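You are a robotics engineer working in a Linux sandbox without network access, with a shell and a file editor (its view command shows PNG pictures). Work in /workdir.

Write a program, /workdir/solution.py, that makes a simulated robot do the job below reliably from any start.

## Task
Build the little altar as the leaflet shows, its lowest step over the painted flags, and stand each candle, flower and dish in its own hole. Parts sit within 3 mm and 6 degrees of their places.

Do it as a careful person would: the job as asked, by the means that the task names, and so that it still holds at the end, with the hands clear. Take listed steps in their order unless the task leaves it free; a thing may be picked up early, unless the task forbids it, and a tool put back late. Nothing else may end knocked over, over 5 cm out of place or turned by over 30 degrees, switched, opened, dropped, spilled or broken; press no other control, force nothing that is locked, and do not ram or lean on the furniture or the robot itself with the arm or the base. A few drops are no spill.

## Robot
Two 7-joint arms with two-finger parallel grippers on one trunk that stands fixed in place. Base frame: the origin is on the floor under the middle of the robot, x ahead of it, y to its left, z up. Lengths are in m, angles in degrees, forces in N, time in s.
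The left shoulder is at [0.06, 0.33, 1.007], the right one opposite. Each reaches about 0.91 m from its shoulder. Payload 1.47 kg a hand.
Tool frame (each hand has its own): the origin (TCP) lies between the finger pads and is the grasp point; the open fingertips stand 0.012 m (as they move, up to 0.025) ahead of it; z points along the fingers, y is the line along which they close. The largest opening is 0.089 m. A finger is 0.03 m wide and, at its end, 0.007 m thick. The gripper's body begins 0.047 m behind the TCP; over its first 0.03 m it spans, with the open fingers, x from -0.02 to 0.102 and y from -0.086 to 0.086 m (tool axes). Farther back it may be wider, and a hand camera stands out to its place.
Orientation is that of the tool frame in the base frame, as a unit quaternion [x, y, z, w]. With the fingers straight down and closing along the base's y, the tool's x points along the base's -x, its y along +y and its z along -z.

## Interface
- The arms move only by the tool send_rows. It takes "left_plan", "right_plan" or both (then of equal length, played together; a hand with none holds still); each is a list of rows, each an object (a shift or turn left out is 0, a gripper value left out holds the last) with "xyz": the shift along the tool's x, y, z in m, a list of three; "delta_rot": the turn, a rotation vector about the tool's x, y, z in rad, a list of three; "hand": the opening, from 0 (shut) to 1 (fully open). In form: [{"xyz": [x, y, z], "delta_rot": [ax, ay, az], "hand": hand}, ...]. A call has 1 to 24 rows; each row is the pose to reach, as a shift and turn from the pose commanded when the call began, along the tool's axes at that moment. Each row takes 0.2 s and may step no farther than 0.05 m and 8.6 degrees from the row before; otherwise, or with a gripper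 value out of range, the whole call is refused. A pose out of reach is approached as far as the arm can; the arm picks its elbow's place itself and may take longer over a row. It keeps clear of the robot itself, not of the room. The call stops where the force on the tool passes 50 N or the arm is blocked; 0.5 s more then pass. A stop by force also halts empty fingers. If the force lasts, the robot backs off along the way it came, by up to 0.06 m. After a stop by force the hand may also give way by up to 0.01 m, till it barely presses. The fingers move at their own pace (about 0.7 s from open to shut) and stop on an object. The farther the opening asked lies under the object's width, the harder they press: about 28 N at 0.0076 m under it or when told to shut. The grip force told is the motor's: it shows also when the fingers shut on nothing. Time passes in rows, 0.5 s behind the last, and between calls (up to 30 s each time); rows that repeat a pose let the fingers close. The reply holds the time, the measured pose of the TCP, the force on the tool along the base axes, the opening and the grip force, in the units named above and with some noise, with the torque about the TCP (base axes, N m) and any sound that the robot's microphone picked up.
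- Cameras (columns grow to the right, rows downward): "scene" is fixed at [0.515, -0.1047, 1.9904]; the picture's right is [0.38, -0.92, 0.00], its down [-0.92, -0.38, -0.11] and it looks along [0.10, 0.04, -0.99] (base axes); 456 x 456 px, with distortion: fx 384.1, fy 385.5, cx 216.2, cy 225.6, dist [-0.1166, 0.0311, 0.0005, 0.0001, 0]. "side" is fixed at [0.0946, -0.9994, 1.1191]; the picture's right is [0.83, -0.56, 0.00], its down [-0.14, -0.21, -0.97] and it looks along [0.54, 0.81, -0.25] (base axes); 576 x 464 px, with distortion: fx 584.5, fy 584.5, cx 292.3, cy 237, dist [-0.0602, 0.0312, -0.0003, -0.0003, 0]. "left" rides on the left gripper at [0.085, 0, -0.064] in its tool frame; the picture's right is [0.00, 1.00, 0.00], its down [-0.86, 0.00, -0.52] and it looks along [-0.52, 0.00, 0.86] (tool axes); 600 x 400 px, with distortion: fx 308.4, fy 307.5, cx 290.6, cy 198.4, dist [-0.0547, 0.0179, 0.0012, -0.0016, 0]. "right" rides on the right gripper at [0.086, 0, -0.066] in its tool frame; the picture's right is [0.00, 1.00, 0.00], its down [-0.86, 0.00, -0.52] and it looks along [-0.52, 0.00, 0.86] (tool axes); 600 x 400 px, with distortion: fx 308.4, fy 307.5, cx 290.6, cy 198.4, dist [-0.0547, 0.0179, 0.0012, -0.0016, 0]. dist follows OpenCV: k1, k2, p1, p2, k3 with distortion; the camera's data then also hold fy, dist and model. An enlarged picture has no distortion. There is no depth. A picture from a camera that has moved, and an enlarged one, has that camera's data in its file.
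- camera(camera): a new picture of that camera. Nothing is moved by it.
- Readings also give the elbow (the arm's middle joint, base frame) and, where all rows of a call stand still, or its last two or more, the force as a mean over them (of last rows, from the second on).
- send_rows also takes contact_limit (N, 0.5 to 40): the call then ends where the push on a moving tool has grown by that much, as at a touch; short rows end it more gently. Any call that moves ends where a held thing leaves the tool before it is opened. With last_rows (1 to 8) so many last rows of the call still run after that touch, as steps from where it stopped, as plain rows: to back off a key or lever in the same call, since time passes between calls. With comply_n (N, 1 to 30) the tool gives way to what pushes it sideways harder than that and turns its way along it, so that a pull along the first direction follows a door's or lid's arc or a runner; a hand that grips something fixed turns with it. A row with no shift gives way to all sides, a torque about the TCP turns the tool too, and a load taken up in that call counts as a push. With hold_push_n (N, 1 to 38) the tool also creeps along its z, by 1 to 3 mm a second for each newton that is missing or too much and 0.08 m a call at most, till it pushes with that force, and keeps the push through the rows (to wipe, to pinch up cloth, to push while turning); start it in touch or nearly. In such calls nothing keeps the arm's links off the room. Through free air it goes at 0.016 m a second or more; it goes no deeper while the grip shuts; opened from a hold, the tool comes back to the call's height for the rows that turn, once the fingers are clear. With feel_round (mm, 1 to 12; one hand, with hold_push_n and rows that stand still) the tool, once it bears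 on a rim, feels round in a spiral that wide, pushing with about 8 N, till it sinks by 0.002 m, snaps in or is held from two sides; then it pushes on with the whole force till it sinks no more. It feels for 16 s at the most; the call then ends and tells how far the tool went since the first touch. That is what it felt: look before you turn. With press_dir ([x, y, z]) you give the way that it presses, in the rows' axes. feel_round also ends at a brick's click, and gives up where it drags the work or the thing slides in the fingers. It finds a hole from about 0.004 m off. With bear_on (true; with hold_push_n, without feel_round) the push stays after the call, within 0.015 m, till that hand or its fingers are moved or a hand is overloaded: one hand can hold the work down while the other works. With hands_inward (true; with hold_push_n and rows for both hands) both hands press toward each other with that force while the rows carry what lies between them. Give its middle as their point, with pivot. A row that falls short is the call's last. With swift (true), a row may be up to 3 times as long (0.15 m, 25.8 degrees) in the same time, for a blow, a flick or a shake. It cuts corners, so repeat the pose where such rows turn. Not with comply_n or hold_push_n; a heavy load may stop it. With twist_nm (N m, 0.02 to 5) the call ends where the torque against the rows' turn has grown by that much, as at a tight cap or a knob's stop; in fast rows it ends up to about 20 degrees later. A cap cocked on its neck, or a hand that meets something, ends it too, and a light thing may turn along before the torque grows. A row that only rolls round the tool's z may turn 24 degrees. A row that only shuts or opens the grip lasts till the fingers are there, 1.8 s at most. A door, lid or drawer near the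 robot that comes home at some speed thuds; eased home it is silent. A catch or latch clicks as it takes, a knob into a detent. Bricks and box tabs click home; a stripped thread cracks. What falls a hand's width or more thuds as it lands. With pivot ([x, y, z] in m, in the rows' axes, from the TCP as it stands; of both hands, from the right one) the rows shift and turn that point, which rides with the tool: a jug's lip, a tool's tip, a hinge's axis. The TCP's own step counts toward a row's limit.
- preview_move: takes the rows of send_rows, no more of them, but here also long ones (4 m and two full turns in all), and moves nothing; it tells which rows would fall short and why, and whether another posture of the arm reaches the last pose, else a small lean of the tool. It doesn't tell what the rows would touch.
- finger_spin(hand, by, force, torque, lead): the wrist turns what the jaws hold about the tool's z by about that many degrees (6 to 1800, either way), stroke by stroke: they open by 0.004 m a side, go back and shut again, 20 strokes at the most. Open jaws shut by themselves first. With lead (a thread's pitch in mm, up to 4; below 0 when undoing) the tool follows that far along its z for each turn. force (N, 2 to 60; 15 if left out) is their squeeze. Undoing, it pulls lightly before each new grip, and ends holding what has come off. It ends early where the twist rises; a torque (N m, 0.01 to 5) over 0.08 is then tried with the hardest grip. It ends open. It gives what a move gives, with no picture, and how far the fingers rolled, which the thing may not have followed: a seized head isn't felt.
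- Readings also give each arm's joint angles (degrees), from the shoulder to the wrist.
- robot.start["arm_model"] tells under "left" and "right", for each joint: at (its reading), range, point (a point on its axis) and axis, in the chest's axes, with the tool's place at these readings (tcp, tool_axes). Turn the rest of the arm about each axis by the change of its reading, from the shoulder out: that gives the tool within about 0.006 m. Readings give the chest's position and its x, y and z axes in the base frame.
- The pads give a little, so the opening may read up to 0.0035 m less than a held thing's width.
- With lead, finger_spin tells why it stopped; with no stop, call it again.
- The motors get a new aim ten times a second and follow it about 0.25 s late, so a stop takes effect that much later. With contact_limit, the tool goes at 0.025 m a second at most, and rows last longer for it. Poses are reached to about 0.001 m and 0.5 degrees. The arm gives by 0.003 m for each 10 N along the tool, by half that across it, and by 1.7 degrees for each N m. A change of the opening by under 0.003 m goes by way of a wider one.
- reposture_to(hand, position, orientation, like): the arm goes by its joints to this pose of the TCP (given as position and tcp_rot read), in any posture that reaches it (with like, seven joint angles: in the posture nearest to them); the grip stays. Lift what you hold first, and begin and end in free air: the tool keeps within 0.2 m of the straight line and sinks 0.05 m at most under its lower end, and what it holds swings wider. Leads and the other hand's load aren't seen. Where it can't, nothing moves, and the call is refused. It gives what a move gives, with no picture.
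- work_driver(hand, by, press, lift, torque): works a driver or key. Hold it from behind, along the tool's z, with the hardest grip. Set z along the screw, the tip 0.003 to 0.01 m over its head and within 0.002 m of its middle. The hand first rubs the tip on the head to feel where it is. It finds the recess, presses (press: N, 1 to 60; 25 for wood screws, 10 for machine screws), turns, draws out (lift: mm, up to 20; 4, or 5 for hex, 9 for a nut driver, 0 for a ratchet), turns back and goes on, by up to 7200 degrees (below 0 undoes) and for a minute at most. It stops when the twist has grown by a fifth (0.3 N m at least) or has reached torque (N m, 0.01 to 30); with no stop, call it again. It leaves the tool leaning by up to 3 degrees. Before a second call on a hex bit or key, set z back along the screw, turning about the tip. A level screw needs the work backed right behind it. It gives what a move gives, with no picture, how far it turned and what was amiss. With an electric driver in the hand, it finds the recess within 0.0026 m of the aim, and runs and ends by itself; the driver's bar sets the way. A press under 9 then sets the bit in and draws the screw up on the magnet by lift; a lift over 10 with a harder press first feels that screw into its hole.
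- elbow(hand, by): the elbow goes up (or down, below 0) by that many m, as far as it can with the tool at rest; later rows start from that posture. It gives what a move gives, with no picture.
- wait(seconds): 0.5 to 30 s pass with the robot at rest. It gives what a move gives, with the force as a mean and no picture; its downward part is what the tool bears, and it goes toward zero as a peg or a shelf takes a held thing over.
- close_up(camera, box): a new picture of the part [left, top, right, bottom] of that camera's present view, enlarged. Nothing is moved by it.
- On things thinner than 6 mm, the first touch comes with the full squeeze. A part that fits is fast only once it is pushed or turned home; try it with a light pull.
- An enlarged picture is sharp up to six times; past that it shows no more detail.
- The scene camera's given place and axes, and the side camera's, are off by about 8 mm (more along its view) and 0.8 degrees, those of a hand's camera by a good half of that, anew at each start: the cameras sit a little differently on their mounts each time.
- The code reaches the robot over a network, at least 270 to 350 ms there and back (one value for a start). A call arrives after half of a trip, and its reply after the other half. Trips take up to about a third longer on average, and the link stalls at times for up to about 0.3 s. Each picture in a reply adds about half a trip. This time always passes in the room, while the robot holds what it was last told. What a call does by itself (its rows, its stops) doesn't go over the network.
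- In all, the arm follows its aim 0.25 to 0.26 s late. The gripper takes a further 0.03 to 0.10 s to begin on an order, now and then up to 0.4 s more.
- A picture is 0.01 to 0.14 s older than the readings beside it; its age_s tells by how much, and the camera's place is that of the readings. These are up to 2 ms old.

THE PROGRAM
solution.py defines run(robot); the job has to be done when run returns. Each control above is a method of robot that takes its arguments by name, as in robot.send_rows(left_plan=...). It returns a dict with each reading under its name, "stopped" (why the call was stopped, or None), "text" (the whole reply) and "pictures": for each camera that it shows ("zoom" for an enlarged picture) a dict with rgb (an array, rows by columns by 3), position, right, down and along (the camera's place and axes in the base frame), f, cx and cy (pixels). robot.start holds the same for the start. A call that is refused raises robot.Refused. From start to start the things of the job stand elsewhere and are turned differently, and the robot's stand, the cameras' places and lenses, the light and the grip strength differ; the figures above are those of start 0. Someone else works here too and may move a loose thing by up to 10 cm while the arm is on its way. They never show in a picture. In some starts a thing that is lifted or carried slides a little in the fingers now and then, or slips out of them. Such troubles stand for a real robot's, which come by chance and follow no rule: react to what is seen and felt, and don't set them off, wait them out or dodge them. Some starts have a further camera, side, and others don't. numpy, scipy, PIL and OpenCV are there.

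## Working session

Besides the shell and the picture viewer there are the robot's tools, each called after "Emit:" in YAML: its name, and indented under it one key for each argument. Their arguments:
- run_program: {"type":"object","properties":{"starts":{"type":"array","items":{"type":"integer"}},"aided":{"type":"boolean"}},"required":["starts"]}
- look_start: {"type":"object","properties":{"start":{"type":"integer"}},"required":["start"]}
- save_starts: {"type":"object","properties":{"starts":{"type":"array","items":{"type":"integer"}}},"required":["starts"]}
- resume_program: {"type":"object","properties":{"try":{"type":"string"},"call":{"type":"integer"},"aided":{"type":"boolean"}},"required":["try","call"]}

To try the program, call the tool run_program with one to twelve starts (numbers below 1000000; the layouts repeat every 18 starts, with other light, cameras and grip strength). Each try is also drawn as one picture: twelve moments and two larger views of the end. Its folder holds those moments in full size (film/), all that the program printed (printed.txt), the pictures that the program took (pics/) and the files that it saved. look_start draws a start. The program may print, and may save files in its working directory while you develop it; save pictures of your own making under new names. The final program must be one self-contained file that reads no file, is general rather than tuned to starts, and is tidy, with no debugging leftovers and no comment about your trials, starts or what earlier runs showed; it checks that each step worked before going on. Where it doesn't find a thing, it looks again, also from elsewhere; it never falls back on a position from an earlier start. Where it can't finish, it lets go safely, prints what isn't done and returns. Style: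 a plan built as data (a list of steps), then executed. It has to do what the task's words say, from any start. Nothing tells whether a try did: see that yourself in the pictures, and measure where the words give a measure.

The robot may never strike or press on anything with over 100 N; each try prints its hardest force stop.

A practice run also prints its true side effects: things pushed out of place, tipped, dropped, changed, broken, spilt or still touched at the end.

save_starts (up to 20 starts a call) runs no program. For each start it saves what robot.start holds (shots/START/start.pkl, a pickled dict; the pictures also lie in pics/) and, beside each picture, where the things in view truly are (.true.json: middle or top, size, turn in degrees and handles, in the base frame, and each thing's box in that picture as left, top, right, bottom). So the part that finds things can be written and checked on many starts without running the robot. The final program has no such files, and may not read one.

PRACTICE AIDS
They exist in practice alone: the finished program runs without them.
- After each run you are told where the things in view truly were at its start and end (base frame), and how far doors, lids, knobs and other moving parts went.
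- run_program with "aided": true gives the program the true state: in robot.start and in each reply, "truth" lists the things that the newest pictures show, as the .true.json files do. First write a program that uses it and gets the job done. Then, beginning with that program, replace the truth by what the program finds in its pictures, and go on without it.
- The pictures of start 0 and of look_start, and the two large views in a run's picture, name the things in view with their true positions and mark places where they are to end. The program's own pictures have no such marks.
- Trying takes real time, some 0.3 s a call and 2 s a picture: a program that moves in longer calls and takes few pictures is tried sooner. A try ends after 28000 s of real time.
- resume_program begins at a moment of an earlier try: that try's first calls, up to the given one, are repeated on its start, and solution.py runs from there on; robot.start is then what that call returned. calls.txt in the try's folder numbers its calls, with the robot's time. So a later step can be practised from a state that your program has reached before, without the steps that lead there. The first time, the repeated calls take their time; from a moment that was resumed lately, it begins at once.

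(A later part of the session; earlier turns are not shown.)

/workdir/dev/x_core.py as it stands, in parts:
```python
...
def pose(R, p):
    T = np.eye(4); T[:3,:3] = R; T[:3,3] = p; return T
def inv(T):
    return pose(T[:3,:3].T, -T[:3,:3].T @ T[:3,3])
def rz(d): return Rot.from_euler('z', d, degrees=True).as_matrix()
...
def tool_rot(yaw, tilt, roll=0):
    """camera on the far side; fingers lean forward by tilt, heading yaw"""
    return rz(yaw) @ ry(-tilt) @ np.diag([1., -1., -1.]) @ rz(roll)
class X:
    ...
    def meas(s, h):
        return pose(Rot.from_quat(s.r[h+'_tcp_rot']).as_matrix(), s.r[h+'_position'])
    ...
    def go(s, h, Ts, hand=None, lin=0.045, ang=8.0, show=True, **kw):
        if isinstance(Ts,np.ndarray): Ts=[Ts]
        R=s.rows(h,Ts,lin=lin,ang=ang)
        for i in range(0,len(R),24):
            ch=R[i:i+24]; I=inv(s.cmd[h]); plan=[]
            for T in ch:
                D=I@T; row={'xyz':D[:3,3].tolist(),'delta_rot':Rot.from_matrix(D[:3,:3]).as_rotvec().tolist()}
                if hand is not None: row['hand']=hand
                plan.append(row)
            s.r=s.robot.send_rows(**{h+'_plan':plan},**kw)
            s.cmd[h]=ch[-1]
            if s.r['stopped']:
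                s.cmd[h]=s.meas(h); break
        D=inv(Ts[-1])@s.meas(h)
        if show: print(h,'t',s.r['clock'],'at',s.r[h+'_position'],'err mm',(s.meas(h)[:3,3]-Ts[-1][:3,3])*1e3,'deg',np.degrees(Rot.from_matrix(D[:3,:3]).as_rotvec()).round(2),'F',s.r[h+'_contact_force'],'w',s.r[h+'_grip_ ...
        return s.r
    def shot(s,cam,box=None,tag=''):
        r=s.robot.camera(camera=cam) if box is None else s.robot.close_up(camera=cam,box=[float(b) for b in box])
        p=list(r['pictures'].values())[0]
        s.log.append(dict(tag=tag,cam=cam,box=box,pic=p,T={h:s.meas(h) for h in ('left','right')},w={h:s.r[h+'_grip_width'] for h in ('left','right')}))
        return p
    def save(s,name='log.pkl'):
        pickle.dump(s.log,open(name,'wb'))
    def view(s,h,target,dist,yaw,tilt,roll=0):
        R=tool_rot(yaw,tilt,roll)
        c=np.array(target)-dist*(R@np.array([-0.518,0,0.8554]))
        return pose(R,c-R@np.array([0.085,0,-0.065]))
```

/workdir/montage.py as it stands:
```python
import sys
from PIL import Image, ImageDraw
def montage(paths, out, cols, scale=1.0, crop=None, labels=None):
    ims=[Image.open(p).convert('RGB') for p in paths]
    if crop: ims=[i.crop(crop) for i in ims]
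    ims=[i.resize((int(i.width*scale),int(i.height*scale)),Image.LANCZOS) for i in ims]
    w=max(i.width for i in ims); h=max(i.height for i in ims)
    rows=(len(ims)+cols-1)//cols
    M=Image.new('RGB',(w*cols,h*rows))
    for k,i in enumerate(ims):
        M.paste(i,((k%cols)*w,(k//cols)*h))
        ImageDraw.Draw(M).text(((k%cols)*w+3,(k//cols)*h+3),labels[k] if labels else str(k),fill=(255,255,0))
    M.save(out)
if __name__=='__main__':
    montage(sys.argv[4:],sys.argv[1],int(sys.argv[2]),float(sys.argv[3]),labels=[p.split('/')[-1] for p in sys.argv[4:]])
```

```bash
cd /workdir; ls runs/004_start0 runs/004_start0/pics | tr '\n' ' '; python3 - <<'EOF'
from PIL import Image
import glob
fs=sorted(glob.glob('/workdir/runs/004_start0/pics/*zoom.png'))
M=Image.new('RGB',(1200,1200))
for k,f in enumerate(fs): M.paste(Image.open(f),((k%2)*600,(k//2)*400))
M.rotate(180).save('/workdir/v/a.png') if False else M.save('/workdir/v/a.png')
EOF
python3 montage.py v/b.png 3 1 runs/004_start0/pics/00[1-9]_left.png runs/004_start0/pics/01*_left.png runs/004_start0/pics/01*_right.png runs/004_start0/pics/002_side.png
```

```text
runs/004_start0: calls.txt film film.png log.pkl pics printed.txt solution.py  runs/004_start0/pics: 000_left.json 000_left.png 000_right.json 000_right.png 000_scene.json 000_scene.png 000_side.json 000_side.png 005_left.json 005_left.png 006_side.json 006_side.png 007_zoom.json 007_zoom.png 008_zoom.json 008_zoom.png 010_zoom.json 010_zoom.png 011_zoom.json 011_zoom.png 012_zoom.json 012_zoom.png 013_zoom.json 013_zoom.png 015_left.json 015_left.png 018_left.json 018_left.png 023_right.json 023_right.png Traceback (most recent call last):
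  File "/workdir/montage.py", line 15, in <module>
    montage(sys.argv[4:],sys.argv[1],int(sys.argv[2]),float(sys.argv[3]),labels=[p.split('/')[-1] for p in sys.argv[4:]])
    ~~~~~~~^^^^^^^^^^^^^^^^^^^^^^^^^^^^^^^^^^^^^^^^^^^^^^^^^^^^^^^^^^^^^^^^^^^^^^^^^^^^^^^^^^^^^^^^^^^^^^^^^^^^^^^^^^^^^^
  File "/workdir/montage.py", line 4, in montage
    ims=[Image.open(p).convert('RGB') for p in paths]
         ~~~~~~~~~~^^^
    fp = builtins.open(filename, "rb")
FileNotFoundError: [Errno 2] No such file or directory: 'runs/004_start0/pics/01*_right.png'
```

View /workdir/v/a.png

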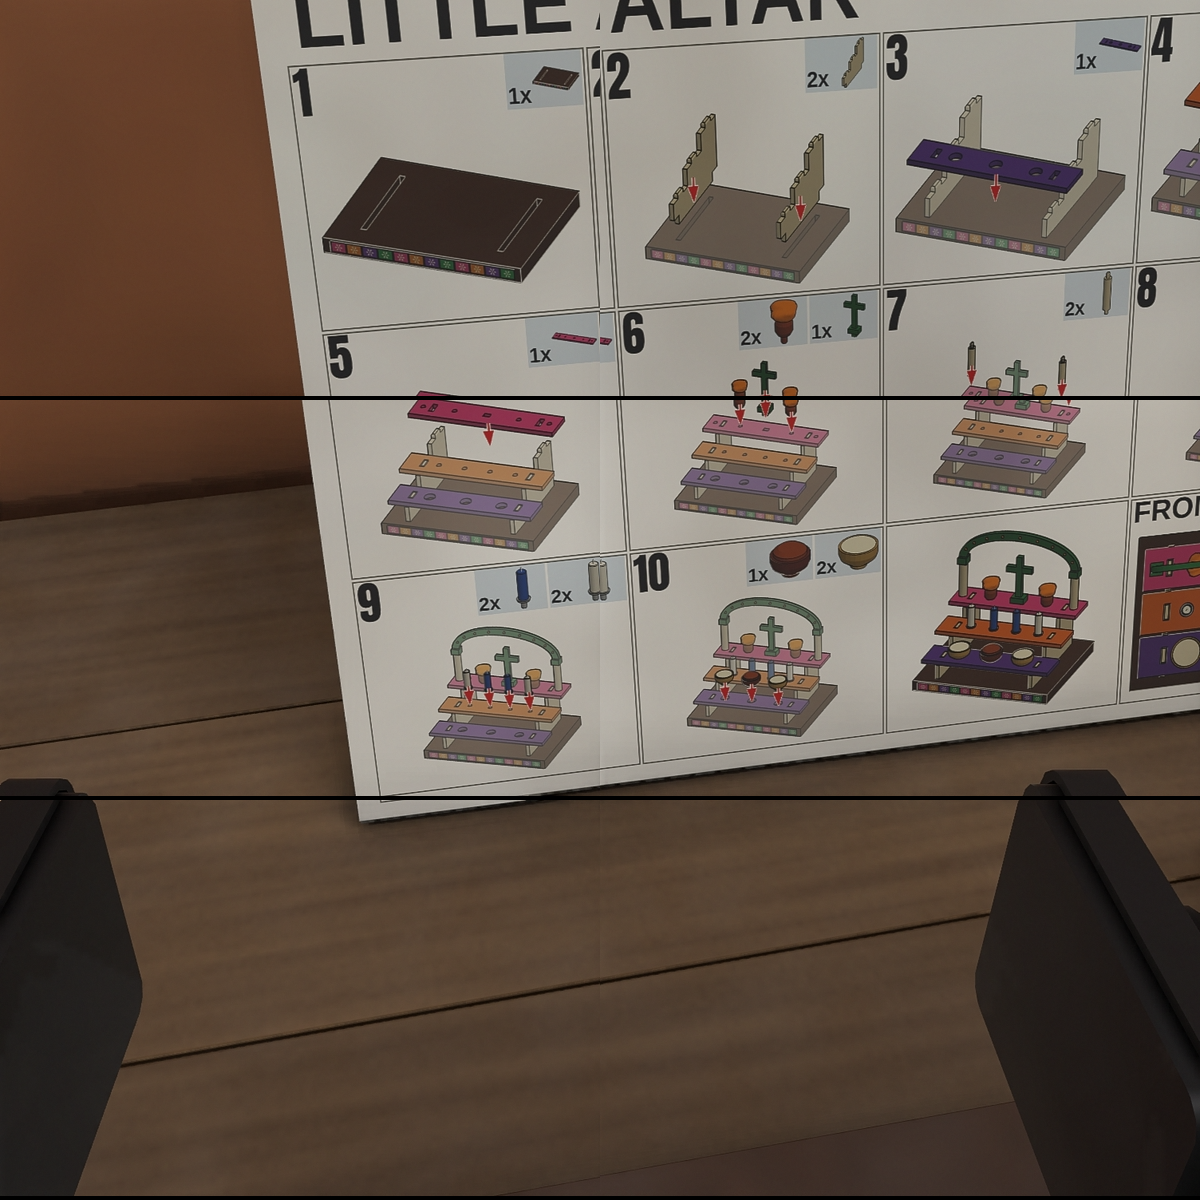

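View /workdir/v/b.png

```text
The path /workdir/v/b.png does not exist. Please provide a valid path.
```

```bash
cd /workdir; python3 montage.py v/b.png 3 1 runs/004_start0/pics/00[1-9]_left.png runs/004_start0/pics/01*_left.png runs/004_start0/pics/02*_right.png runs/004_start0/pics/006_side.png
```

```text
(no output)
```

View /workdir/v/b.png

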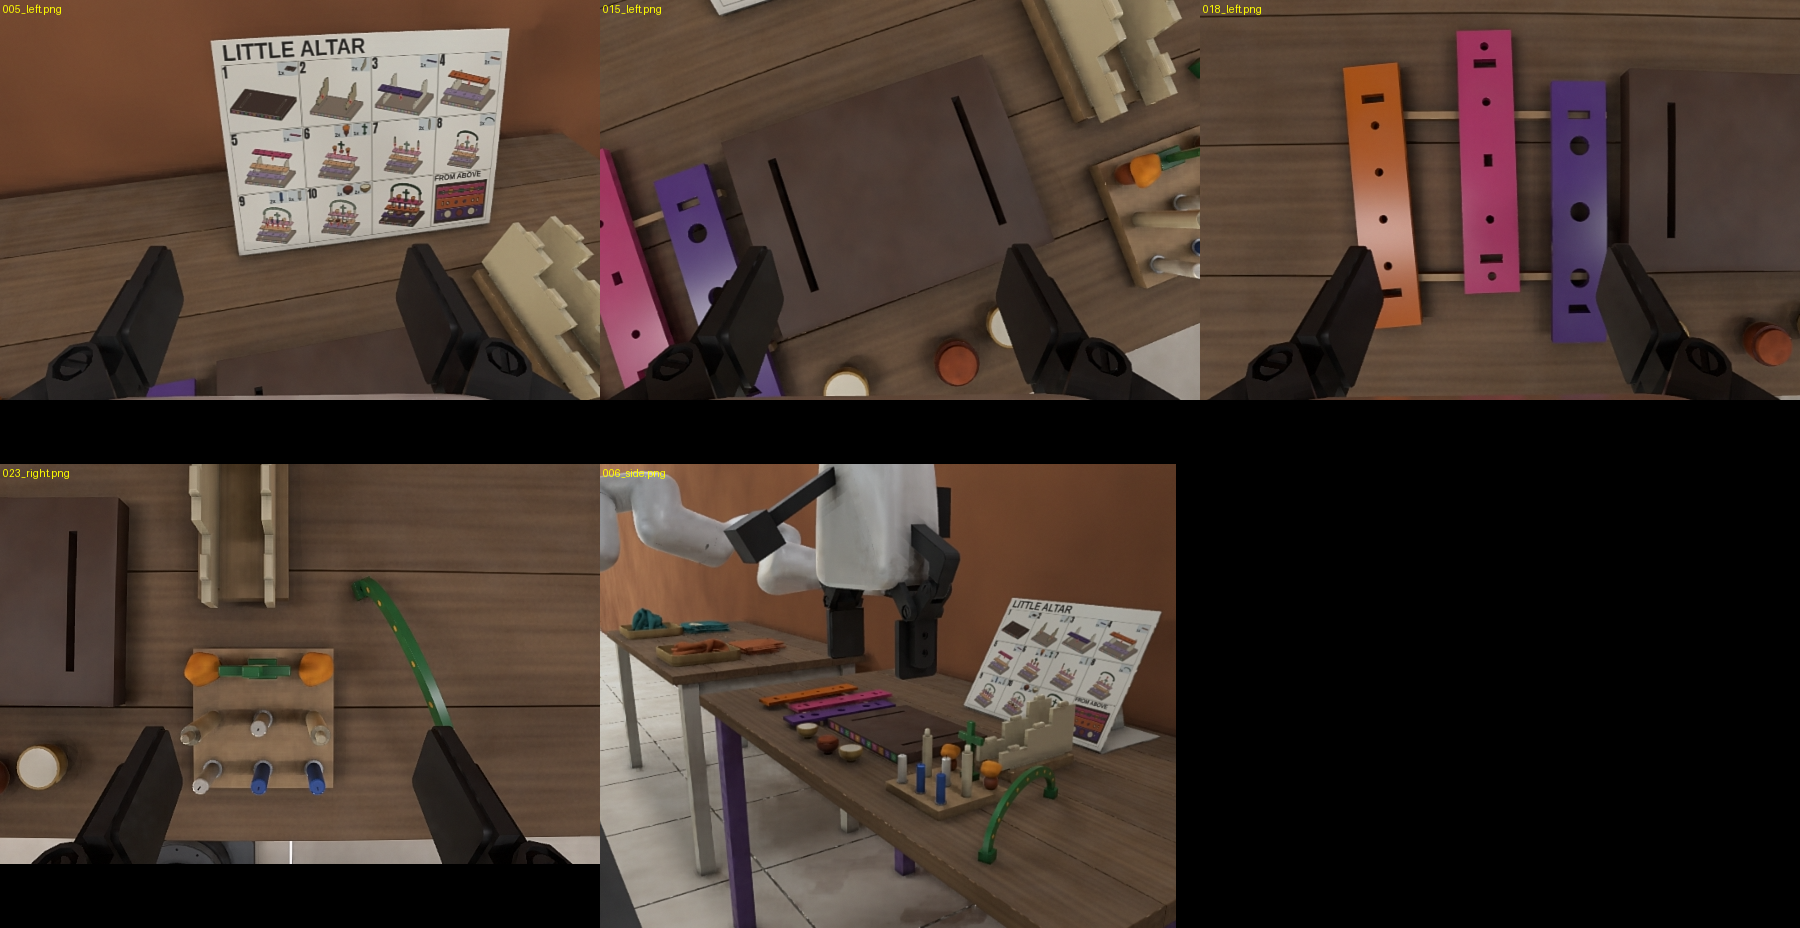

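```bash
cd /workdir; cat > dev/e2.py <<'EOF'
def zoom_at(x,h,P,size,tag=''):
    T=x.meas(h); R=T[:3,:3]@np.array([[0,1,0],[-.8554,0,-.518],[-.518,0,.8554]]).T; c=T[:3,3]+T[:3,:3]@np.array([.0855,0,-.065])
    q=R.T@(np.array(P)-c); u=290.6+308.4*q[0]/q[2]; v=198.4+307.5*q[1]/q[2]
    w=max(100,size/q[2]*308); hh=w*2/3
    u=np.clip(u,w/2,600-w/2); v=np.clip(v,hh/2,400-hh/2)
    return x.shot(h,[u-w/2,v-hh/2,u+w/2,v+hh/2],tag)
def run(robot):
    x=X(robot)
    x.go('left',[pose(tool_rot(-90,0),[0.45,0.2,1.05]),pose(tool_rot(0,0),[0.5,0.25,1.05])])
    x.go('right',[pose(tool_rot(-90,0),[0.45,-0.45,1.05]),pose(tool_rot(0,0),[0.5,-0.35,1.05])])
    for yaw,tilt,roll,d in [(0,31,0,.3),(40,31,0,.28),(-45,31,0,.26),(-45,60,0,.3),(0,60,0,.27),(35,58,0,.3),(0,12,0,.28)]:
        x.go('left',x.view('left',[0.73,0.24,0.76],d,yaw,tilt,roll)); robot.wait(seconds=0.5)
        x.shot('left',tag='cal')
    for P in ([0.741,0.369,0.76],[0.776,0.261,0.76],[0.723,0.167,0.76]):
        x.go('left',x.view('left',P,.26,0,31)); x.r=robot.wait(seconds=0.5)
        for dx in (-.085,0,.085): zoom_at(x,'left',np.array(P)+[dx,0,0],0.16,'step')
    x.go('left',x.view('left',[0.765,0.07,0.76],.25,-20,35)); x.r=robot.wait(seconds=0.5)
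    for dx in (-.05,.05): zoom_at(x,'left',[0.765+dx,0.07,0.762],0.1,'slot')
    x.go('left',x.view('left',[0.59,0.02,0.755],.25,-50,85)); x.r=robot.wait(seconds=0.5)
    x.shot('left',tag='dish')
    zoom_at(x,'left',[0.592,0.076,0.753],0.08,'dish'); zoom_at(x,'left',[0.58,-0.025,0.753],0.08,'dish')
    x.go('left',pose(tool_rot(0,20),[0.5,0.3,1.05]))
    for yaw,tilt,roll,d in [(0,31,0,.33),(40,31,0,.3),(-45,31,0,.3),(-35,60,0,.32),(0,60,0,.3),(45,58,0,.33),(0,12,0,.33)]:
        x.go('right',x.view('right',[0.72,-0.3,0.76],d,yaw,tilt,roll)); x.r=robot.wait(seconds=0.5)
        x.shot('right',tag='cal')
    x.go('right',x.view('right',[0.64,-0.32,0.79],.25,20,88)); x.r=robot.wait(seconds=0.5)
    x.shot('right',tag='tray')
    for P in ([.595,-.37,.775],[.645,-.37,.795],[.695,-.37,.775],[.695,-.32,.80]): zoom_at(x,'right',P,0.1 if P[2]<.79 else .17,'tray')
    x.go('right',pose(tool_rot(20,60),[0.55,-0.45,1.0]))
    x.go('right',x.view('right',[0.845,-0.328,0.80],.3,55,80)); x.r=robot.wait(seconds=0.5)
    x.shot('right',tag='side')
    for dx in (-.05,.05): zoom_at(x,'right',[0.845+dx,-0.328,0.80],0.15,'side')
    x.save()
EOF
cat dev/x_core.py dev/e2.py > solution.py
```

```text
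(no output)
```

Emit:
run_program:
  starts: [0]
  aided: true

```text
start 0: the program ran to its end; ended at 109 s after 82 calls; force stops 2, the hardest at 58 N; side effects: none; picture: runs/005_start0/film.png
truly, at the start (base frame, m): altar base middle [0.764, -0.029, 0.751], turned -91.0 degrees; stepped side middle [0.845, -0.272, 0.8], turned -90.0 degrees; stepped side middle [0.845, -0.328, 0.8], turned -90.0 degrees; altar step middle [0.723, 0.167, 0.756], turned 0.0 degrees; altar step middle [0.741, 0.369, 0.756], turned 5.0 degrees; altar step middle [0.776, 0.261, 0.756], turned 2.0 degrees; wooden cross middle [0.695, -0.32, 0.799], turned -90.0 degrees; arch post middle [0.645, -0.27, 0.791], turned -90.0 degrees; potted marigold middle [0.695, -0.27, 0.772], turned -90.0 degrees; altar candle middle [0.645, -0.32, 0.773], turned -90.0 degrees; altar candle middle [0.595, -0.32, 0.773], turned -90.0 degrees; gourd bowl middle [0.592, 0.076, 0.753], turned -71.0 degrees; arch post middle [0.645, -0.37, 0.791], turned -90.0 degrees; potted marigold middle [0.695, -0.37, 0.772], turned -90.0 degrees; altar candle middle [0.595, -0.27, 0.773], turned -90.0 degrees; altar candle middle [0.595, -0.37, 0.773], turned -90.0 degrees
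truly, at the end (base frame, m): altar base middle [0.764, -0.029, 0.751], turned -91.0 degrees; stepped side middle [0.845, -0.272, 0.8], turned -90.0 degrees; stepped side middle [0.845, -0.328, 0.8], turned -90.0 degrees; altar step middle [0.723, 0.167, 0.756], turned 0.0 degrees; altar step middle [0.741, 0.369, 0.756], turned 5.0 degrees; altar step middle [0.776, 0.261, 0.756], turned 2.0 degrees; wooden cross middle [0.695, -0.32, 0.799], turned -90.0 degrees; arch post middle [0.645, -0.27, 0.791], turned -90.0 degrees; potted marigold middle [0.695, -0.27, 0.772], turned -90.0 degrees; altar candle middle [0.645, -0.32, 0.773], turned -90.0 degrees; altar candle middle [0.595, -0.32, 0.773], turned -90.0 degrees; gourd bowl middle [0.591, 0.072, 0.753], turned -66.0 degrees; arch post middle [0.645, -0.37, 0.791], turned -90.0 degrees; potted marigold middle [0.695, -0.37, 0.772], turned -90.0 degrees; altar candle middle [0.595, -0.27, 0.773], turned -90.0 degrees; altar candle middle [0.595, -0.37, 0.773], turned -90.0 degrees
0.1, 0.1, 0.1] w 0.089 q [8.8, 58.5, 48.2, 75.1, 78.8, -53.4, -98.8] 
left t 59.4 at [0.5505, 0.0661, 0.7669] err mm [ 53.3218 -64.5208 -45.4038] deg [16.33  6.85 11.6 ] F [0.4, 0.1, 1.3] w 0.0844 q [-10.3, 85.6, 32.3, 117.2, -36.7, -89.9, -50.1] stopped in row 8 (left hand): the force on the tool passed its limit at 58 N (the readings are from after the stop); the commanded pose is now the measured one
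left t 65.5 at [0.498, 0.2944, 1.0523] err mm [-2.  -5.6  2.3] deg [0.24 0.51 0.62] F [-0.1, 0.5, -0.4] w 0.0844 q [-63.3, 26.1, 94.7, 99.2, 141.1, -67.4, -142.3] 
right t 67.5 at [0.6799, -0.3009, 0.9895] err mm [-1.8565 -0.9    -1.0094] deg [ 0.25 -0.15 -0.05] F [0.7, 0.0, -0.3] w 0.0889 q [-6.2, 9.7, 9.3, 113.9, -6.2, 25.8, 7.4] 
right t 71.2 at [0.6906, -0.3237, 0.9608] err mm [-0.0245  0.949   0.2909] deg [ 0.01 -0.15 -0.02] F [0.3, 0.1, 0.7] w 0.0889 q [-25.4, 18.7, 23.3, 104.9, 23.2, 37.5, -60.7] 
right t 76.1 at [0.6926, -0.2712, 0.9607] err mm [-0.2846  1.6846  0.1909] deg [ 0.19  0.08 -0.02] F [0.5, 0.4, 0.7] w 0.0889 q [22.4, 21.4, -11.9, 98.3, -29.7, 46.8, 74.9] 
right t 79.5 at [0.6042, -0.2193, 0.9347] err mm [-0.8044  0.1792  0.3958] deg [ 0.02 -0.24 -0.08] F [0.7, -0.3, 0.0] w 0.0889 q [41.9, 9.1, -17.1, 126.9, -84.8, 46.6, 125.9] 
right t 83.1 at [0.5886, -0.3004, 0.9155] err mm [-0.6522 -0.4    -1.2782] deg [ 0.2  -0.25  0.11] F [-0.3, 0.4, -0.4] w 0.0889 q [28.3, 1.8, -25.1, 134.5, -171.7, 16.1, 174.4] 
right t 88.9 at [0.6216, -0.3966, 0.9478] err mm [-0.3071  1.4929 -0.2232] deg [-0.14  0.18  0.25] F [0.7, 0.4, -0.7] w 0.0889 q [-71.0, 55.3, 65.5, 89.0, -169.6, -38.9, 98.7] 
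right t 92.7 at [0.7094, -0.3326, 0.9758] err mm [-49.4865 -32.6    -14.6018] deg [  9.73  16.09 -14.18] F [-0.9, -0.1, -0.9] w 0.0889 q [-8.3, 58.3, 10.5, 26.9, -175.0, -69.5, 159.0] 
right t 97.8 at [0.5352, -0.4333, 0.7748] err mm [ 33.5287 -62.9525 -64.8677] deg [16.09 16.17 -2.45] F [-1.9, -0.5, 0.9] w 0.0889 q [-91.1, 113.0, 54.4, 89.1, -146.3, -51.4, 20.9] stopped in row 10 (right hand): the force on the tool passed its limit at 50 N (the readings are from after the stop); the commanded pose is now the measured one
right t 103.5 at [0.5479, -0.4556, 0.999] err mm [-2.1 -5.6 -1. ] deg [0.35 0.63 0.86] F [-0.1, -0.7, -0.4] w 0.0889 q [-106.1, 27.5, 71.2, 126.6, -113.1, -29.1, 59.8] 
right t 105.8 at [0.7004, -0.4708, 0.9269] err mm [-43.3729   1.7673  24.2951] deg [-7.38 -3.43  2.69] F [-0.6, 0.1, 0.6] w 0.0889 q [-41.6, 83.0, 33.0, 26.8, -133.7, -71.7, 79.1]
```

```bash
cd /workdir; head -17 runs/005_start0/printed.txt | sed 's/ F .* q / q /; s/err mm.*deg/deg/' | cut -c1-170
```

```text
left t 5.5 at [0.5, 0.2491, 1.0497] deg [-0.11  0.34 -0.11] q [20.4, -6.6, -9.4, 110.6, -1.1, 75.6, 11.4] 
right t 11.1 at [0.4996, -0.349, 1.0499] deg [ 0.   -0.11  0.  ] q [-10.2, -7.6, 7.1, 111.6, 1.0, 76.1, -3.3] 
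left t 12.9 at [0.6929, 0.2407, 0.9636] deg [ 0.11 -0.26  0.03] q [18.3, 15.2, -10.2, 111.0, -5.1, 23.7, 13.2] 
left t 16.6 at [0.7005, 0.2152, 0.9405] deg [-0.02 -0.02 -0.07] q [40.8, 27.7, -29.0, 96.3, -18.6, 42.8, 68.8] 
left t 21.6 at [0.7028, 0.2666, 0.9208] deg [ 0.1  -0.05  0.17] q [-19.0, 24.5, 22.9, 103.9, 22.6, 32.6, -61.8] 
left t 25.7 at [0.6385, 0.331, 0.9172] deg [-0.05 -0.19  0.29] q [-56.2, 19.6, 47.5, 123.3, 80.3, 35.0, -126.7] 
left t 31.1 at [0.6138, 0.2399, 0.8906] deg [-0.1   0.   -0.06] q [-36.5, 43.6, 64.6, 138.3, 38.0, -62.4, -48.7] 
left t 34.6 at [0.6282, 0.1685, 0.921] deg [ 0.13  0.09 -0.22] q [6.1, 54.0, 49.5, 90.5, 78.0, -84.6, -55.2] 
left t 38.6 at [0.7082, 0.2148, 0.9339] deg [  7.23  16.12 -10.36] q [4.0, 66.9, 61.3, 33.6, 103.3, -76.9, -133.8] 
left t 42.2 at [0.64, 0.3326, 0.9062] deg [10.51 15.92 -7.73] q [-32.6, 30.3, 55.7, 122.1, 74.5, -43.5, -70.2] 
left t 46.3 at [0.6957, 0.2339, 0.9096] deg [10.73 15.66 -7.66] q [-12.1, 45.5, 51.6, 95.4, 82.9, -54.9, -83.5] 
left t 50.4 at [0.666, 0.1344, 0.8891] deg [10.62 15.92 -7.7 ] q [1.8, 51.7, 50.6, 90.1, 81.5, -63.8, -76.9] 
left t 54.5 at [0.7183, 0.0624, 0.8826] deg [15.38 13.06 -3.98] q [8.8, 58.5, 48.2, 75.1, 78.8, -53.4, -98.8] 
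left t 59.4 at [0.5505, 0.0661, 0.7669] deg [16.33  6.85 11.6 ] q [-10.3, 85.6, 32.3, 117.2, -36.7, -89.9, -50.1] stopped in row 8 (left hand): the force on the tool pass
left t 65.5 at [0.498, 0.2944, 1.0523] deg [0.24 0.51 0.62] q [-63.3, 26.1, 94.7, 99.2, 141.1, -67.4, -142.3] 
right t 67.5 at [0.6799, -0.3009, 0.9895] deg [ 0.25 -0.15 -0.05] q [-6.2, 9.7, 9.3, 113.9, -6.2, 25.8, 7.4] 
right t 71.2 at [0.6906, -0.3237, 0.9608] deg [ 0.01 -0.15 -0.02] q [-25.4, 18.7, 23.3, 104.9, 23.2, 37.5, -60.7] 
```

View /workdir/runs/005_start0/film.png

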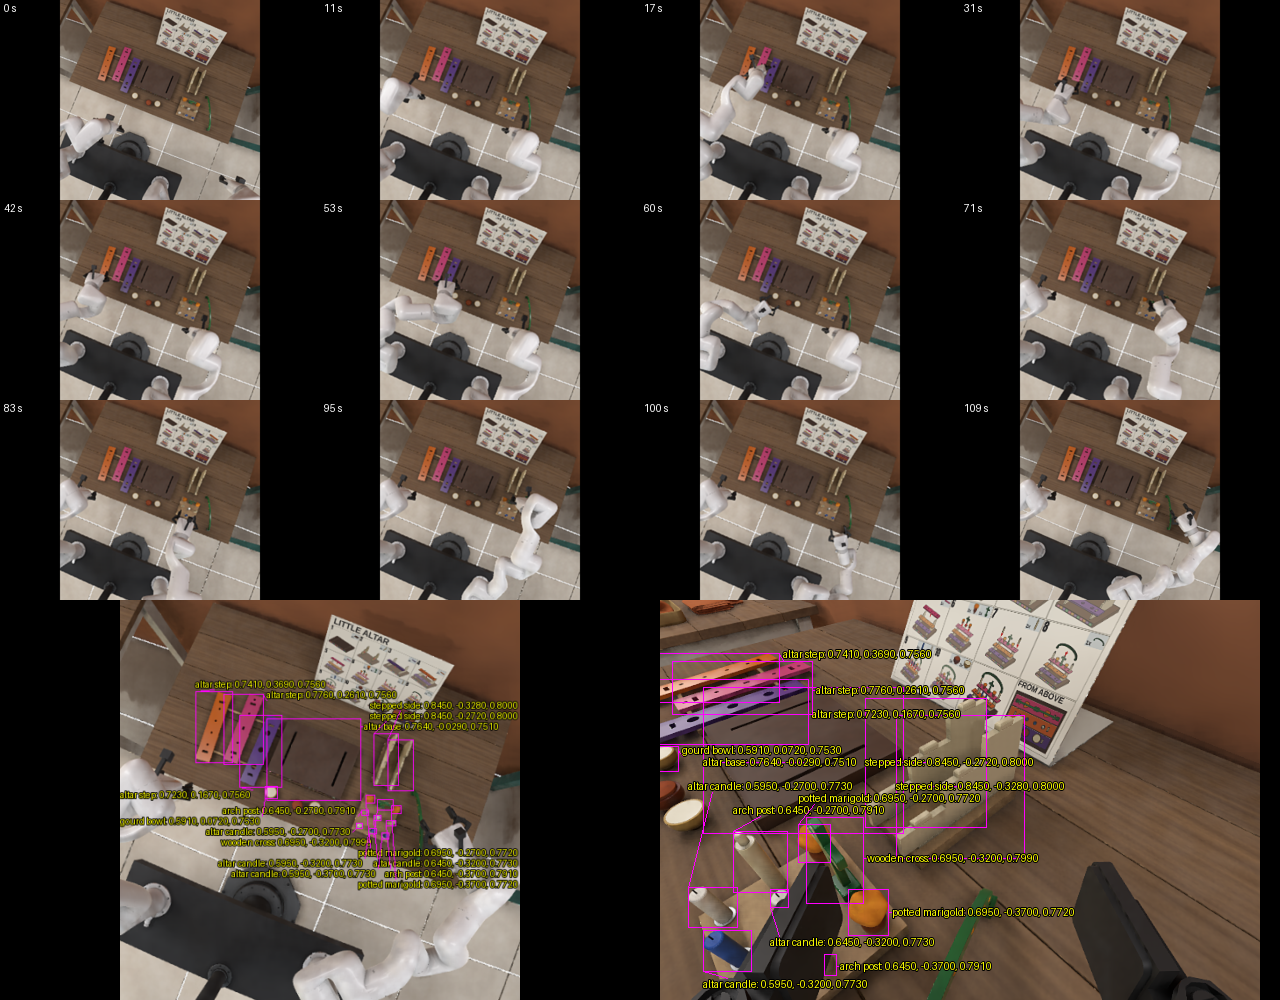

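```bash
cd /workdir
python3 - <<'EOF'
import re
s=open('/workdir/dev/x_core.py').read()
s=s.replace("""            if s.r['stopped']:
                s.cmd[h]=s.meas(h); break""","""            if s.r['stopped'] or 'out of reach' in s.r['text']:
                if not s.r['stopped']: print('OUT OF REACH',[l for l in s.r['text'].split('\\n') if 'out of reach' in l])
                s.cmd[h]=s.meas(h); break""")
open('/workdir/dev/x_core.py','w').write(s)
EOF
cat > dev/ba.py <<'EOF'
import numpy as np, pickle, cv2, sys
from scipy.spatial.transform import Rotation as Rot
from scipy.optimize import least_squares
np.set_printoptions(precision=4, suppress=True, linewidth=160)
def camT(p):
    R=np.array([p['right'],p['down'],p['along']]).T
    U,_,Vt=np.linalg.svd(R); T=np.eye(4); T[:3,:3]=U@Vt; T[:3,3]=p['position']; return T
def norm_pts(p,uv):
    K=np.array([[p['f'],0,p['cx']],[0,p.get('fy',p['f']),p['cy']],[0,0,1.]])
    return cv2.undistortPointsIter(np.asarray(uv,float).reshape(-1,1,2),K,np.array(p.get('dist',np.zeros(5))),None,None,(3,30,1e-9)).reshape(-1,2)
def dT(x):
    T=np.eye(4); T[:3,:3]=Rot.from_rotvec(x[3:]).as_matrix(); T[:3,3]=x[:3]; return T
def calib(pics):
    sift=cv2.SIFT_create(4000,contrastThreshold=0.012,enable_precise_upscale=True)
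    F=[]
    for p in pics:
        k,d=sift.detectAndCompute(cv2.cvtColor(p['rgb'],cv2.COLOR_RGB2GRAY),None)
        F.append((norm_pts(p,[a.pt for a in k]),d,camT(p),p['f']))
    A=[];B=[];I=[];J=[]
    for i in range(len(F)):
        for j in range(i):
            if np.linalg.norm(F[i][2][:3,3]-F[j][2][:3,3])<1e-3 and np.abs(F[i][2]-F[j][2]).max()<1e-2: continue
            m=cv2.BFMatcher().knnMatch(F[i][1],F[j][1],k=2)
            for a,b in m:
                if a.distance<0.72*b.distance:
                    A.append(np.r_[F[i][0][a.queryIdx],1]);B.append(np.r_[F[j][0][a.trainIdx],1]);I.append(i);J.append(j)
    A,B,I,J=map(np.array,(A,B,I,J)); Ts=np.array([f[2] for f in F])
    def res(x,full=False):
        T=Ts@dT(x); a=np.einsum('nij,nj->ni',T[I,:3,:3],A); b=np.einsum('nij,nj->ni',T[J,:3,:3],B)
        n=np.cross(a,b); s=np.linalg.norm(n,axis=1); t=T[J,:3,3]-T[I,:3,3]
        e=(t*n).sum(1)/s
        if full: return e,(np.cross(t,b)*n).sum(1)/s**2,s,T[I,:3,3]+a*((np.cross(t,b)*n).sum(1)/s**2)[:,None]
        return e[ok]*1e3
    x=np.zeros(6)
    for th in (0.012,0.004,0.0015,0.001):
        e,d,s,P=res(x,True); ok=(np.abs(e)<th)&(d>0.12)&(d<0.55)&(s>0.15)&(P[:,2]>0.7)
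        r=least_squares(res,x,loss='soft_l1',f_scale=th*200); x=r.x
        print(ok.sum(),x[:3]*1e3,np.degrees(x[3:]),np.median(np.abs(r.fun)))
    C=np.linalg.inv(r.jac.T@r.jac)*np.mean(r.fun**2); print('sd',np.sqrt(np.diag(C))[:3]*1e3,np.degrees(np.sqrt(np.diag(C))[3:]))
    z=P[ok,2]; print('z hist',np.histogram(z,np.arange(0.735,0.77,0.001))[0])
    return x
if __name__=='__main__':
    L=pickle.load(open(sys.argv[1],'rb')); out={}
    for h in ('left','right'):
        S=[l for l in L if l['cam']==h]
        if not S: continue
        M=np.array([np.linalg.inv(l['T'][h])@camT(l['pic']) for l in S])
        print(h,'mount',M[:,:3,3].mean(0),M[:,:3,3].std(0)*1e3,np.degrees(Rot.from_matrix(M[0,:3,:3].T@M[:,:3,:3]).as_rotvec()).std(0))
        out[h]=calib([l['pic'] for l in S])
    pickle.dump(out,open(sys.argv[1].replace('log.pkl','cal.pkl'),'wb'))
EOF
python3 dev/ba.py runs/005_start0/log.pkl
```

```text
left mount [ 0.0846  0.001  -0.0636] [0.3146 0.3179 0.4345] [0.0557 0.0403 0.0677]
486 [-1.1218  1.802  -6.8746] [-0.4244  0.4581  0.2848] 0.9990617706730903
420 [ -0.6128   3.2359 -10.5809] [-0.1722  0.4285  0.4404] 0.6779945266135232
324 [ -0.4614   4.0432 -11.5796] [-0.0197  0.4036  0.4069] 0.4686493393040584
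270 [ -0.3453   4.3378 -11.9583] [0.0516 0.3884 0.3906] 0.39527085514047444
sd [0.5061 0.4594 0.6967] [0.0787 0.0727 0.0849]
z hist [ 3  2  7  8 10 11  7  5  4  5  5  6  2  6  2 17  8 12 12  6  8 14 16 23 24 15  9 10  2  1  1  1  2  0  0]
right mount [ 0.0865  0.0004 -0.0669] [0.2797 0.2831 0.2927] [0.0493 0.025  0.0429]
438 [-3.9034 -0.655   0.0281] [-0.1735  0.281   0.1777] 0.7470606625096867
356 [-2.9179 -0.3448 -0.1697] [-0.1517  0.1664  0.1818] 0.5394120046544085
288 [-2.595  -0.3997 -0.4736] [-0.1554  0.1123  0.0771] 0.3628158723170066
248 [-2.453  -0.5792 -0.9023] [-0.1801  0.0804 -0.0036] 0.2965731392916062
sd [0.3405 0.3205 0.4047] [0.0477 0.0449 0.0738]
z hist [ 3  3  6 23 28 19 19 14  9  3  2  1  2  1  1  1  0  1  0  0  2  3  2  3  3  4  0  8  3  0  3  0  5  4  1]
```

```bash
cd /workdir; cat > dev/util.py <<'EOF'
import pickle, numpy as np, cv2
from PIL import Image, ImageDraw
def sheet(ims,out,cols,scale=1.0,labels=None):
    ims=[Image.fromarray(np.asarray(i)) for i in ims]
    ims=[i.resize((int(i.width*scale),int(i.height*scale)),Image.LANCZOS) for i in ims]
    w=max(i.width for i in ims); h=max(i.height for i in ims)
    M=Image.new('RGB',(w*cols,h*((len(ims)+cols-1)//cols)))
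    for k,i in enumerate(ims):
        M.paste(i,((k%cols)*w,(k//cols)*h)); ImageDraw.Draw(M).text(((k%cols)*w+3,(k//cols)*h+3),str(labels[k]) if labels else str(k),fill=(255,255,0))
    M.save(out)
EOF
python3 - <<'EOF'
import sys; sys.path.insert(0,'/workdir/dev')
from util import *
L=pickle.load(open('/workdir/runs/005_start0/log.pkl','rb'))
print([(i,l['tag']) for i,l in enumerate(L)])
idx=[8,11,12,14,16,17]
sheet([L[i]['pic']['rgb'] for i in idx],'/workdir/v/a.png',3,0.9,idx)
EOF
```

```text
[(0, 'cal'), (1, 'cal'), (2, 'cal'), (3, 'cal'), (4, 'cal'), (5, 'cal'), (6, 'cal'), (7, 'step'), (8, 'step'), (9, 'step'), (10, 'step'), (11, 'step'), (12, 'step'), (13, 'step'), (14, 'step'), (15, 'step'), (16, 'slot'), (17, 'slot'), (18, 'dish'), (19, 'dish'), (20, 'dish'), (21, 'cal'), (22, 'cal'), (23, 'cal'), (24, 'cal'), (25, 'cal'), (26, 'cal'), (27, 'cal'), (28, 'tray'), (29, 'tray'), (30, 'tray'), (31, 'tray'), (32, 'tray'), (33, 'side'), (34, 'side'), (35, 'side')]
```

View /workdir/v/a.png

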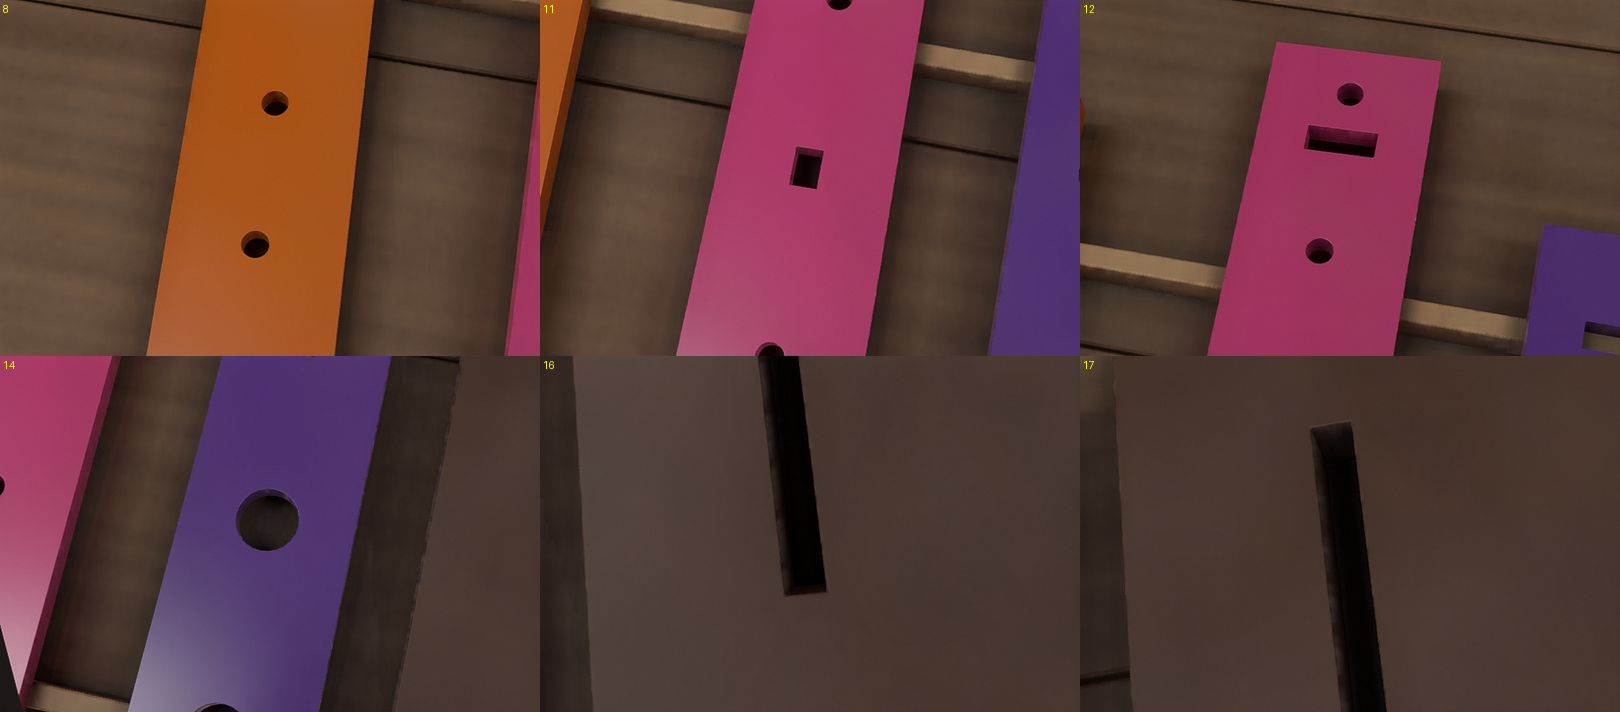

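```bash
cd /workdir; cat >> dev/x_core.py <<'EOF'
class Kin:
    def __init__(s, m, chest):
        s.at=np.radians(m['at']); s.lim=np.radians(m['range']); s.P=np.array(m['point'])+chest
        s.A=np.array(m['axis']); s.A/=np.linalg.norm(s.A,axis=1)[:,None]
        U,_,Vt=np.linalg.svd(np.array(m['tool_axes']).T); s.T0=pose(U@Vt,np.array(m['tcp'])+chest)
    def fk(s,q):
        T=np.eye(4); P=[];A=[]
        Rs=Rot.from_rotvec(s.A*(q-s.at)[:,None]).as_matrix()
        for i in range(7):
            P.append(T[:3,:3]@s.P[i]+T[:3,3]); A.append(T[:3,:3]@s.A[i])
            T=T@pose(Rs[i],s.P[i]-Rs[i]@s.P[i])
        return T@s.T0,np.array(P),np.array(A)
    def ik(s,T,q0=None,n=80):
        sg=s.A[0,2]; d=T[:3,3]-0.15*T[:3,2]-s.P[0]; az=np.arctan2(d[1],d[0])
        xh=T[:3,0]+T[:3,2]; yaw=np.arctan2(-T[0,1],T[1,1])+np.pi; yaw=(yaw+np.pi)%(2*np.pi)-np.pi
        q=np.array([sg*az,.5,0,1.6,0,.6,sg*(az-yaw)]) if q0 is None else np.array(q0,float)
        for i in range(n):
            F,P,A=s.fk(q); e=np.r_[T[:3,3]-F[:3,3],0.3*Rot.from_matrix(T[:3,:3]@F[:3,:3].T).as_rotvec()]
            J=np.r_[np.cross(A,F[:3,3]-P).T,0.3*A.T]; Ji=J.T@np.linalg.inv(J@J.T+1e-4*np.eye(6))
            g=np.zeros(7); g[2]=-0.3*q[2] if i<n-15 else 0
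            dq=Ji@e+(np.eye(7)-Ji@J)@g; q=np.clip(q+dq*min(1,0.3/max(np.abs(dq).max(),1e-9)),s.lim[:,0],s.lim[:,1])
        return q,np.linalg.norm(e)
def margin(h,T):
    S=np.array([0.06,0.33 if h=='left' else -0.33,1.007]); d=S-(T[:3,3]-0.2468*T[:3,2]); a=d@T[:3,2]
    return 0.6489-np.hypot(a,np.linalg.norm(d-a*T[:3,2])-0.076)
EOF
cat > dev/reach.py <<'EOF'
exec(open('/workdir/dev/x_core.py').read())
import json
d=pickle.load(open('/workdir/shots/0/start.pkl','rb'))
K={h:Kin(d['arm_model'][h],np.array(d['chest position'])) for h in ('left','right')}
for h in K:
    print(K[h].fk(np.zeros(7))[1], K[h].fk(np.zeros(7))[0][:3,3])
def mintilt(h,p,hd=None,m=0.008):
    S=np.array([0.06,0.33 if h=='left' else -0.33]); a=np.degrees(np.arctan2(p[1]-S[1],p[0]-S[0])) if hd is None else hd
    for t in range(0,80):
        if margin(h,pose(tool_rot(a,t),p))>m: return t
    return 99
for s in range(18):
    b=[t for t in json.load(open(f'/workdir/shots/{s}/pics/000_scene.true.json'))['things'] if t['name']=='altar base'][0]
    hd=b['yaw']+90; B=pose(rz(hd),b['centre'][:2]+[0]); W=lambda v,u,z:(B@[v,u,z,1])[:3]
    print(s,hd,'sides',mintilt('right',W(0.0,.1,.84),hd),mintilt('right',W(0.0,-.1,.84),hd),'pink(L)',mintilt('left',W(.06,.05,.89),hd-90),'cross',mintilt('right',W(.06,0,.95),hd),'marig',mintilt('right',W(.06,.06,.92)),'postL',mintilt('right',W(.06,.12,.96)),mintilt('left',W(.06,.12,.96)),'arch',mintilt('right',W(.06,0,1.04),hd),'candle',mintilt('right',W(0,.07,.88)))
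print('rack',mintilt('right',[.845,-.272,.84],0),mintilt('right',[.88,-.272,.86],0))
for p,y,t in [([.595,-.32,.79],0,30),([.595,-.32,.79],0,45),([.595,-.32,.79],45,45),([.695,-.32,.79],0,45),([.695,-.27,.79],-60,40),([.85,0.05,.95],25,50),([.645,-.27,.83],0,50),([.645,-.27,.95],0,50)]:
    q,e=K['right'].ik(pose(tool_rot(y,t),p)); print(p,y,t,np.degrees(q).round(0),round(e,4))
EOF
python3 dev/reach.py
```

```text
[[ 0.06    0.3301  1.007 ]
 [ 0.06    0.3301  1.007 ]
 [ 0.06    0.3301  1.3   ]
 [ 0.1125  0.3301  1.3   ]
 [ 0.0349  0.3301  1.6425]
 [ 0.0349  0.3301  1.6425]
 [-0.0411  0.3301  1.7395]] [-0.0411  0.33    1.8893]
[[ 0.06   -0.3299  1.007 ]
 [ 0.06   -0.3299  1.007 ]
 [ 0.06   -0.3299  1.2999]
 [ 0.1125 -0.3299  1.3   ]
 [ 0.0351 -0.3298  1.6425]
 [ 0.0351 -0.3298  1.6425]
 [-0.041  -0.3299  1.7394]] [-0.041  -0.3299  1.8892]
0 -1.0 sides 30 5 pink(L) 99 cross 34 marig 37 postL 49 27 arch 40 candle 22
1 0.0 sides 39 13 pink(L) 99 cross 43 marig 48 postL 99 34 arch 49 candle 29
2 -13.0 sides 54 7 pink(L) 99 cross 43 marig 46 postL 99 47 arch 50 candle 30
3 -2.0 sides 33 9 pink(L) 99 cross 38 marig 41 postL 54 37 arch 44 candle 24
4 4.0 sides 19 3 pink(L) 99 cross 28 marig 30 postL 38 25 arch 34 candle 15
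5 12.0 sides 20 11 pink(L) 99 cross 33 marig 34 postL 41 24 arch 39 candle 18
6 16.0 sides 22 17 pink(L) 99 cross 38 marig 39 postL 44 27 arch 44 candle 21
7 -2.0 sides 19 0 pink(L) 99 cross 25 marig 28 postL 38 26 arch 32 candle 14
8 -2.0 sides 20 0 pink(L) 99 cross 26 marig 29 postL 39 24 arch 32 candle 15
9 -4.0 sides 32 7 pink(L) 99 cross 37 marig 40 postL 53 40 arch 43 candle 24
10 15.0 sides 22 15 pink(L) 99 cross 37 marig 38 postL 44 23 arch 43 candle 21
11 -1.0 sides 14 0 pink(L) 99 cross 22 marig 25 postL 33 27 arch 29 candle 11
12 -5.0 sides 35 7 pink(L) 99 cross 38 marig 41 postL 56 39 arch 44 candle 25
13 0.0 sides 26 4 pink(L) 99 cross 31 marig 34 postL 45 26 arch 38 candle 19
14 13.0 sides 18 10 pink(L) 99 cross 32 marig 33 postL 39 23 arch 37 candle 16
15 20.0 sides 18 17 pink(L) 58 cross 36 marig 35 postL 39 23 arch 41 candle 18
16 -3.0 sides 50 15 pink(L) 99 cross 49 marig 56 postL 99 39 arch 55 candle 34
17 -25.0 sides 99 1 pink(L) 99 cross 47 marig 45 postL 99 57 arch 55 candle 32
rack 18 28
[0.595, -0.32, 0.79] 0 30 [  3.  21.  -1. 139.   3. -10.  -1.] 0.0
[0.595, -0.32, 0.79] 0 45 [  2.  28.  -0. 144.   2. -37.  -0.] 0.0
[0.595, -0.32, 0.79] 45 45 [  -7.   23.    0.  127.   92.   34. -134.] 0.0
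[0.695, -0.32, 0.79] 0 45 [  2.  37.  -0. 123.   3. -26.  -1.] 0.0
[0.695, -0.27, 0.79] -60 40 [ 15.  42.  -0.  94. -56.  49. 116.] 0.0
[0.85, 0.05, 0.95] 25 50 [26. 66. -0. 42. -1. 23.  2.] 0.0
[0.645, -0.27, 0.83] 0 50 [ 11.  29.  -0. 136.  15. -35.  -5.] 0.0
[0.645, -0.27, 0.95] 0 50 [ 17.  10.  -0. 133.  48. -17. -36.] 0.0
```

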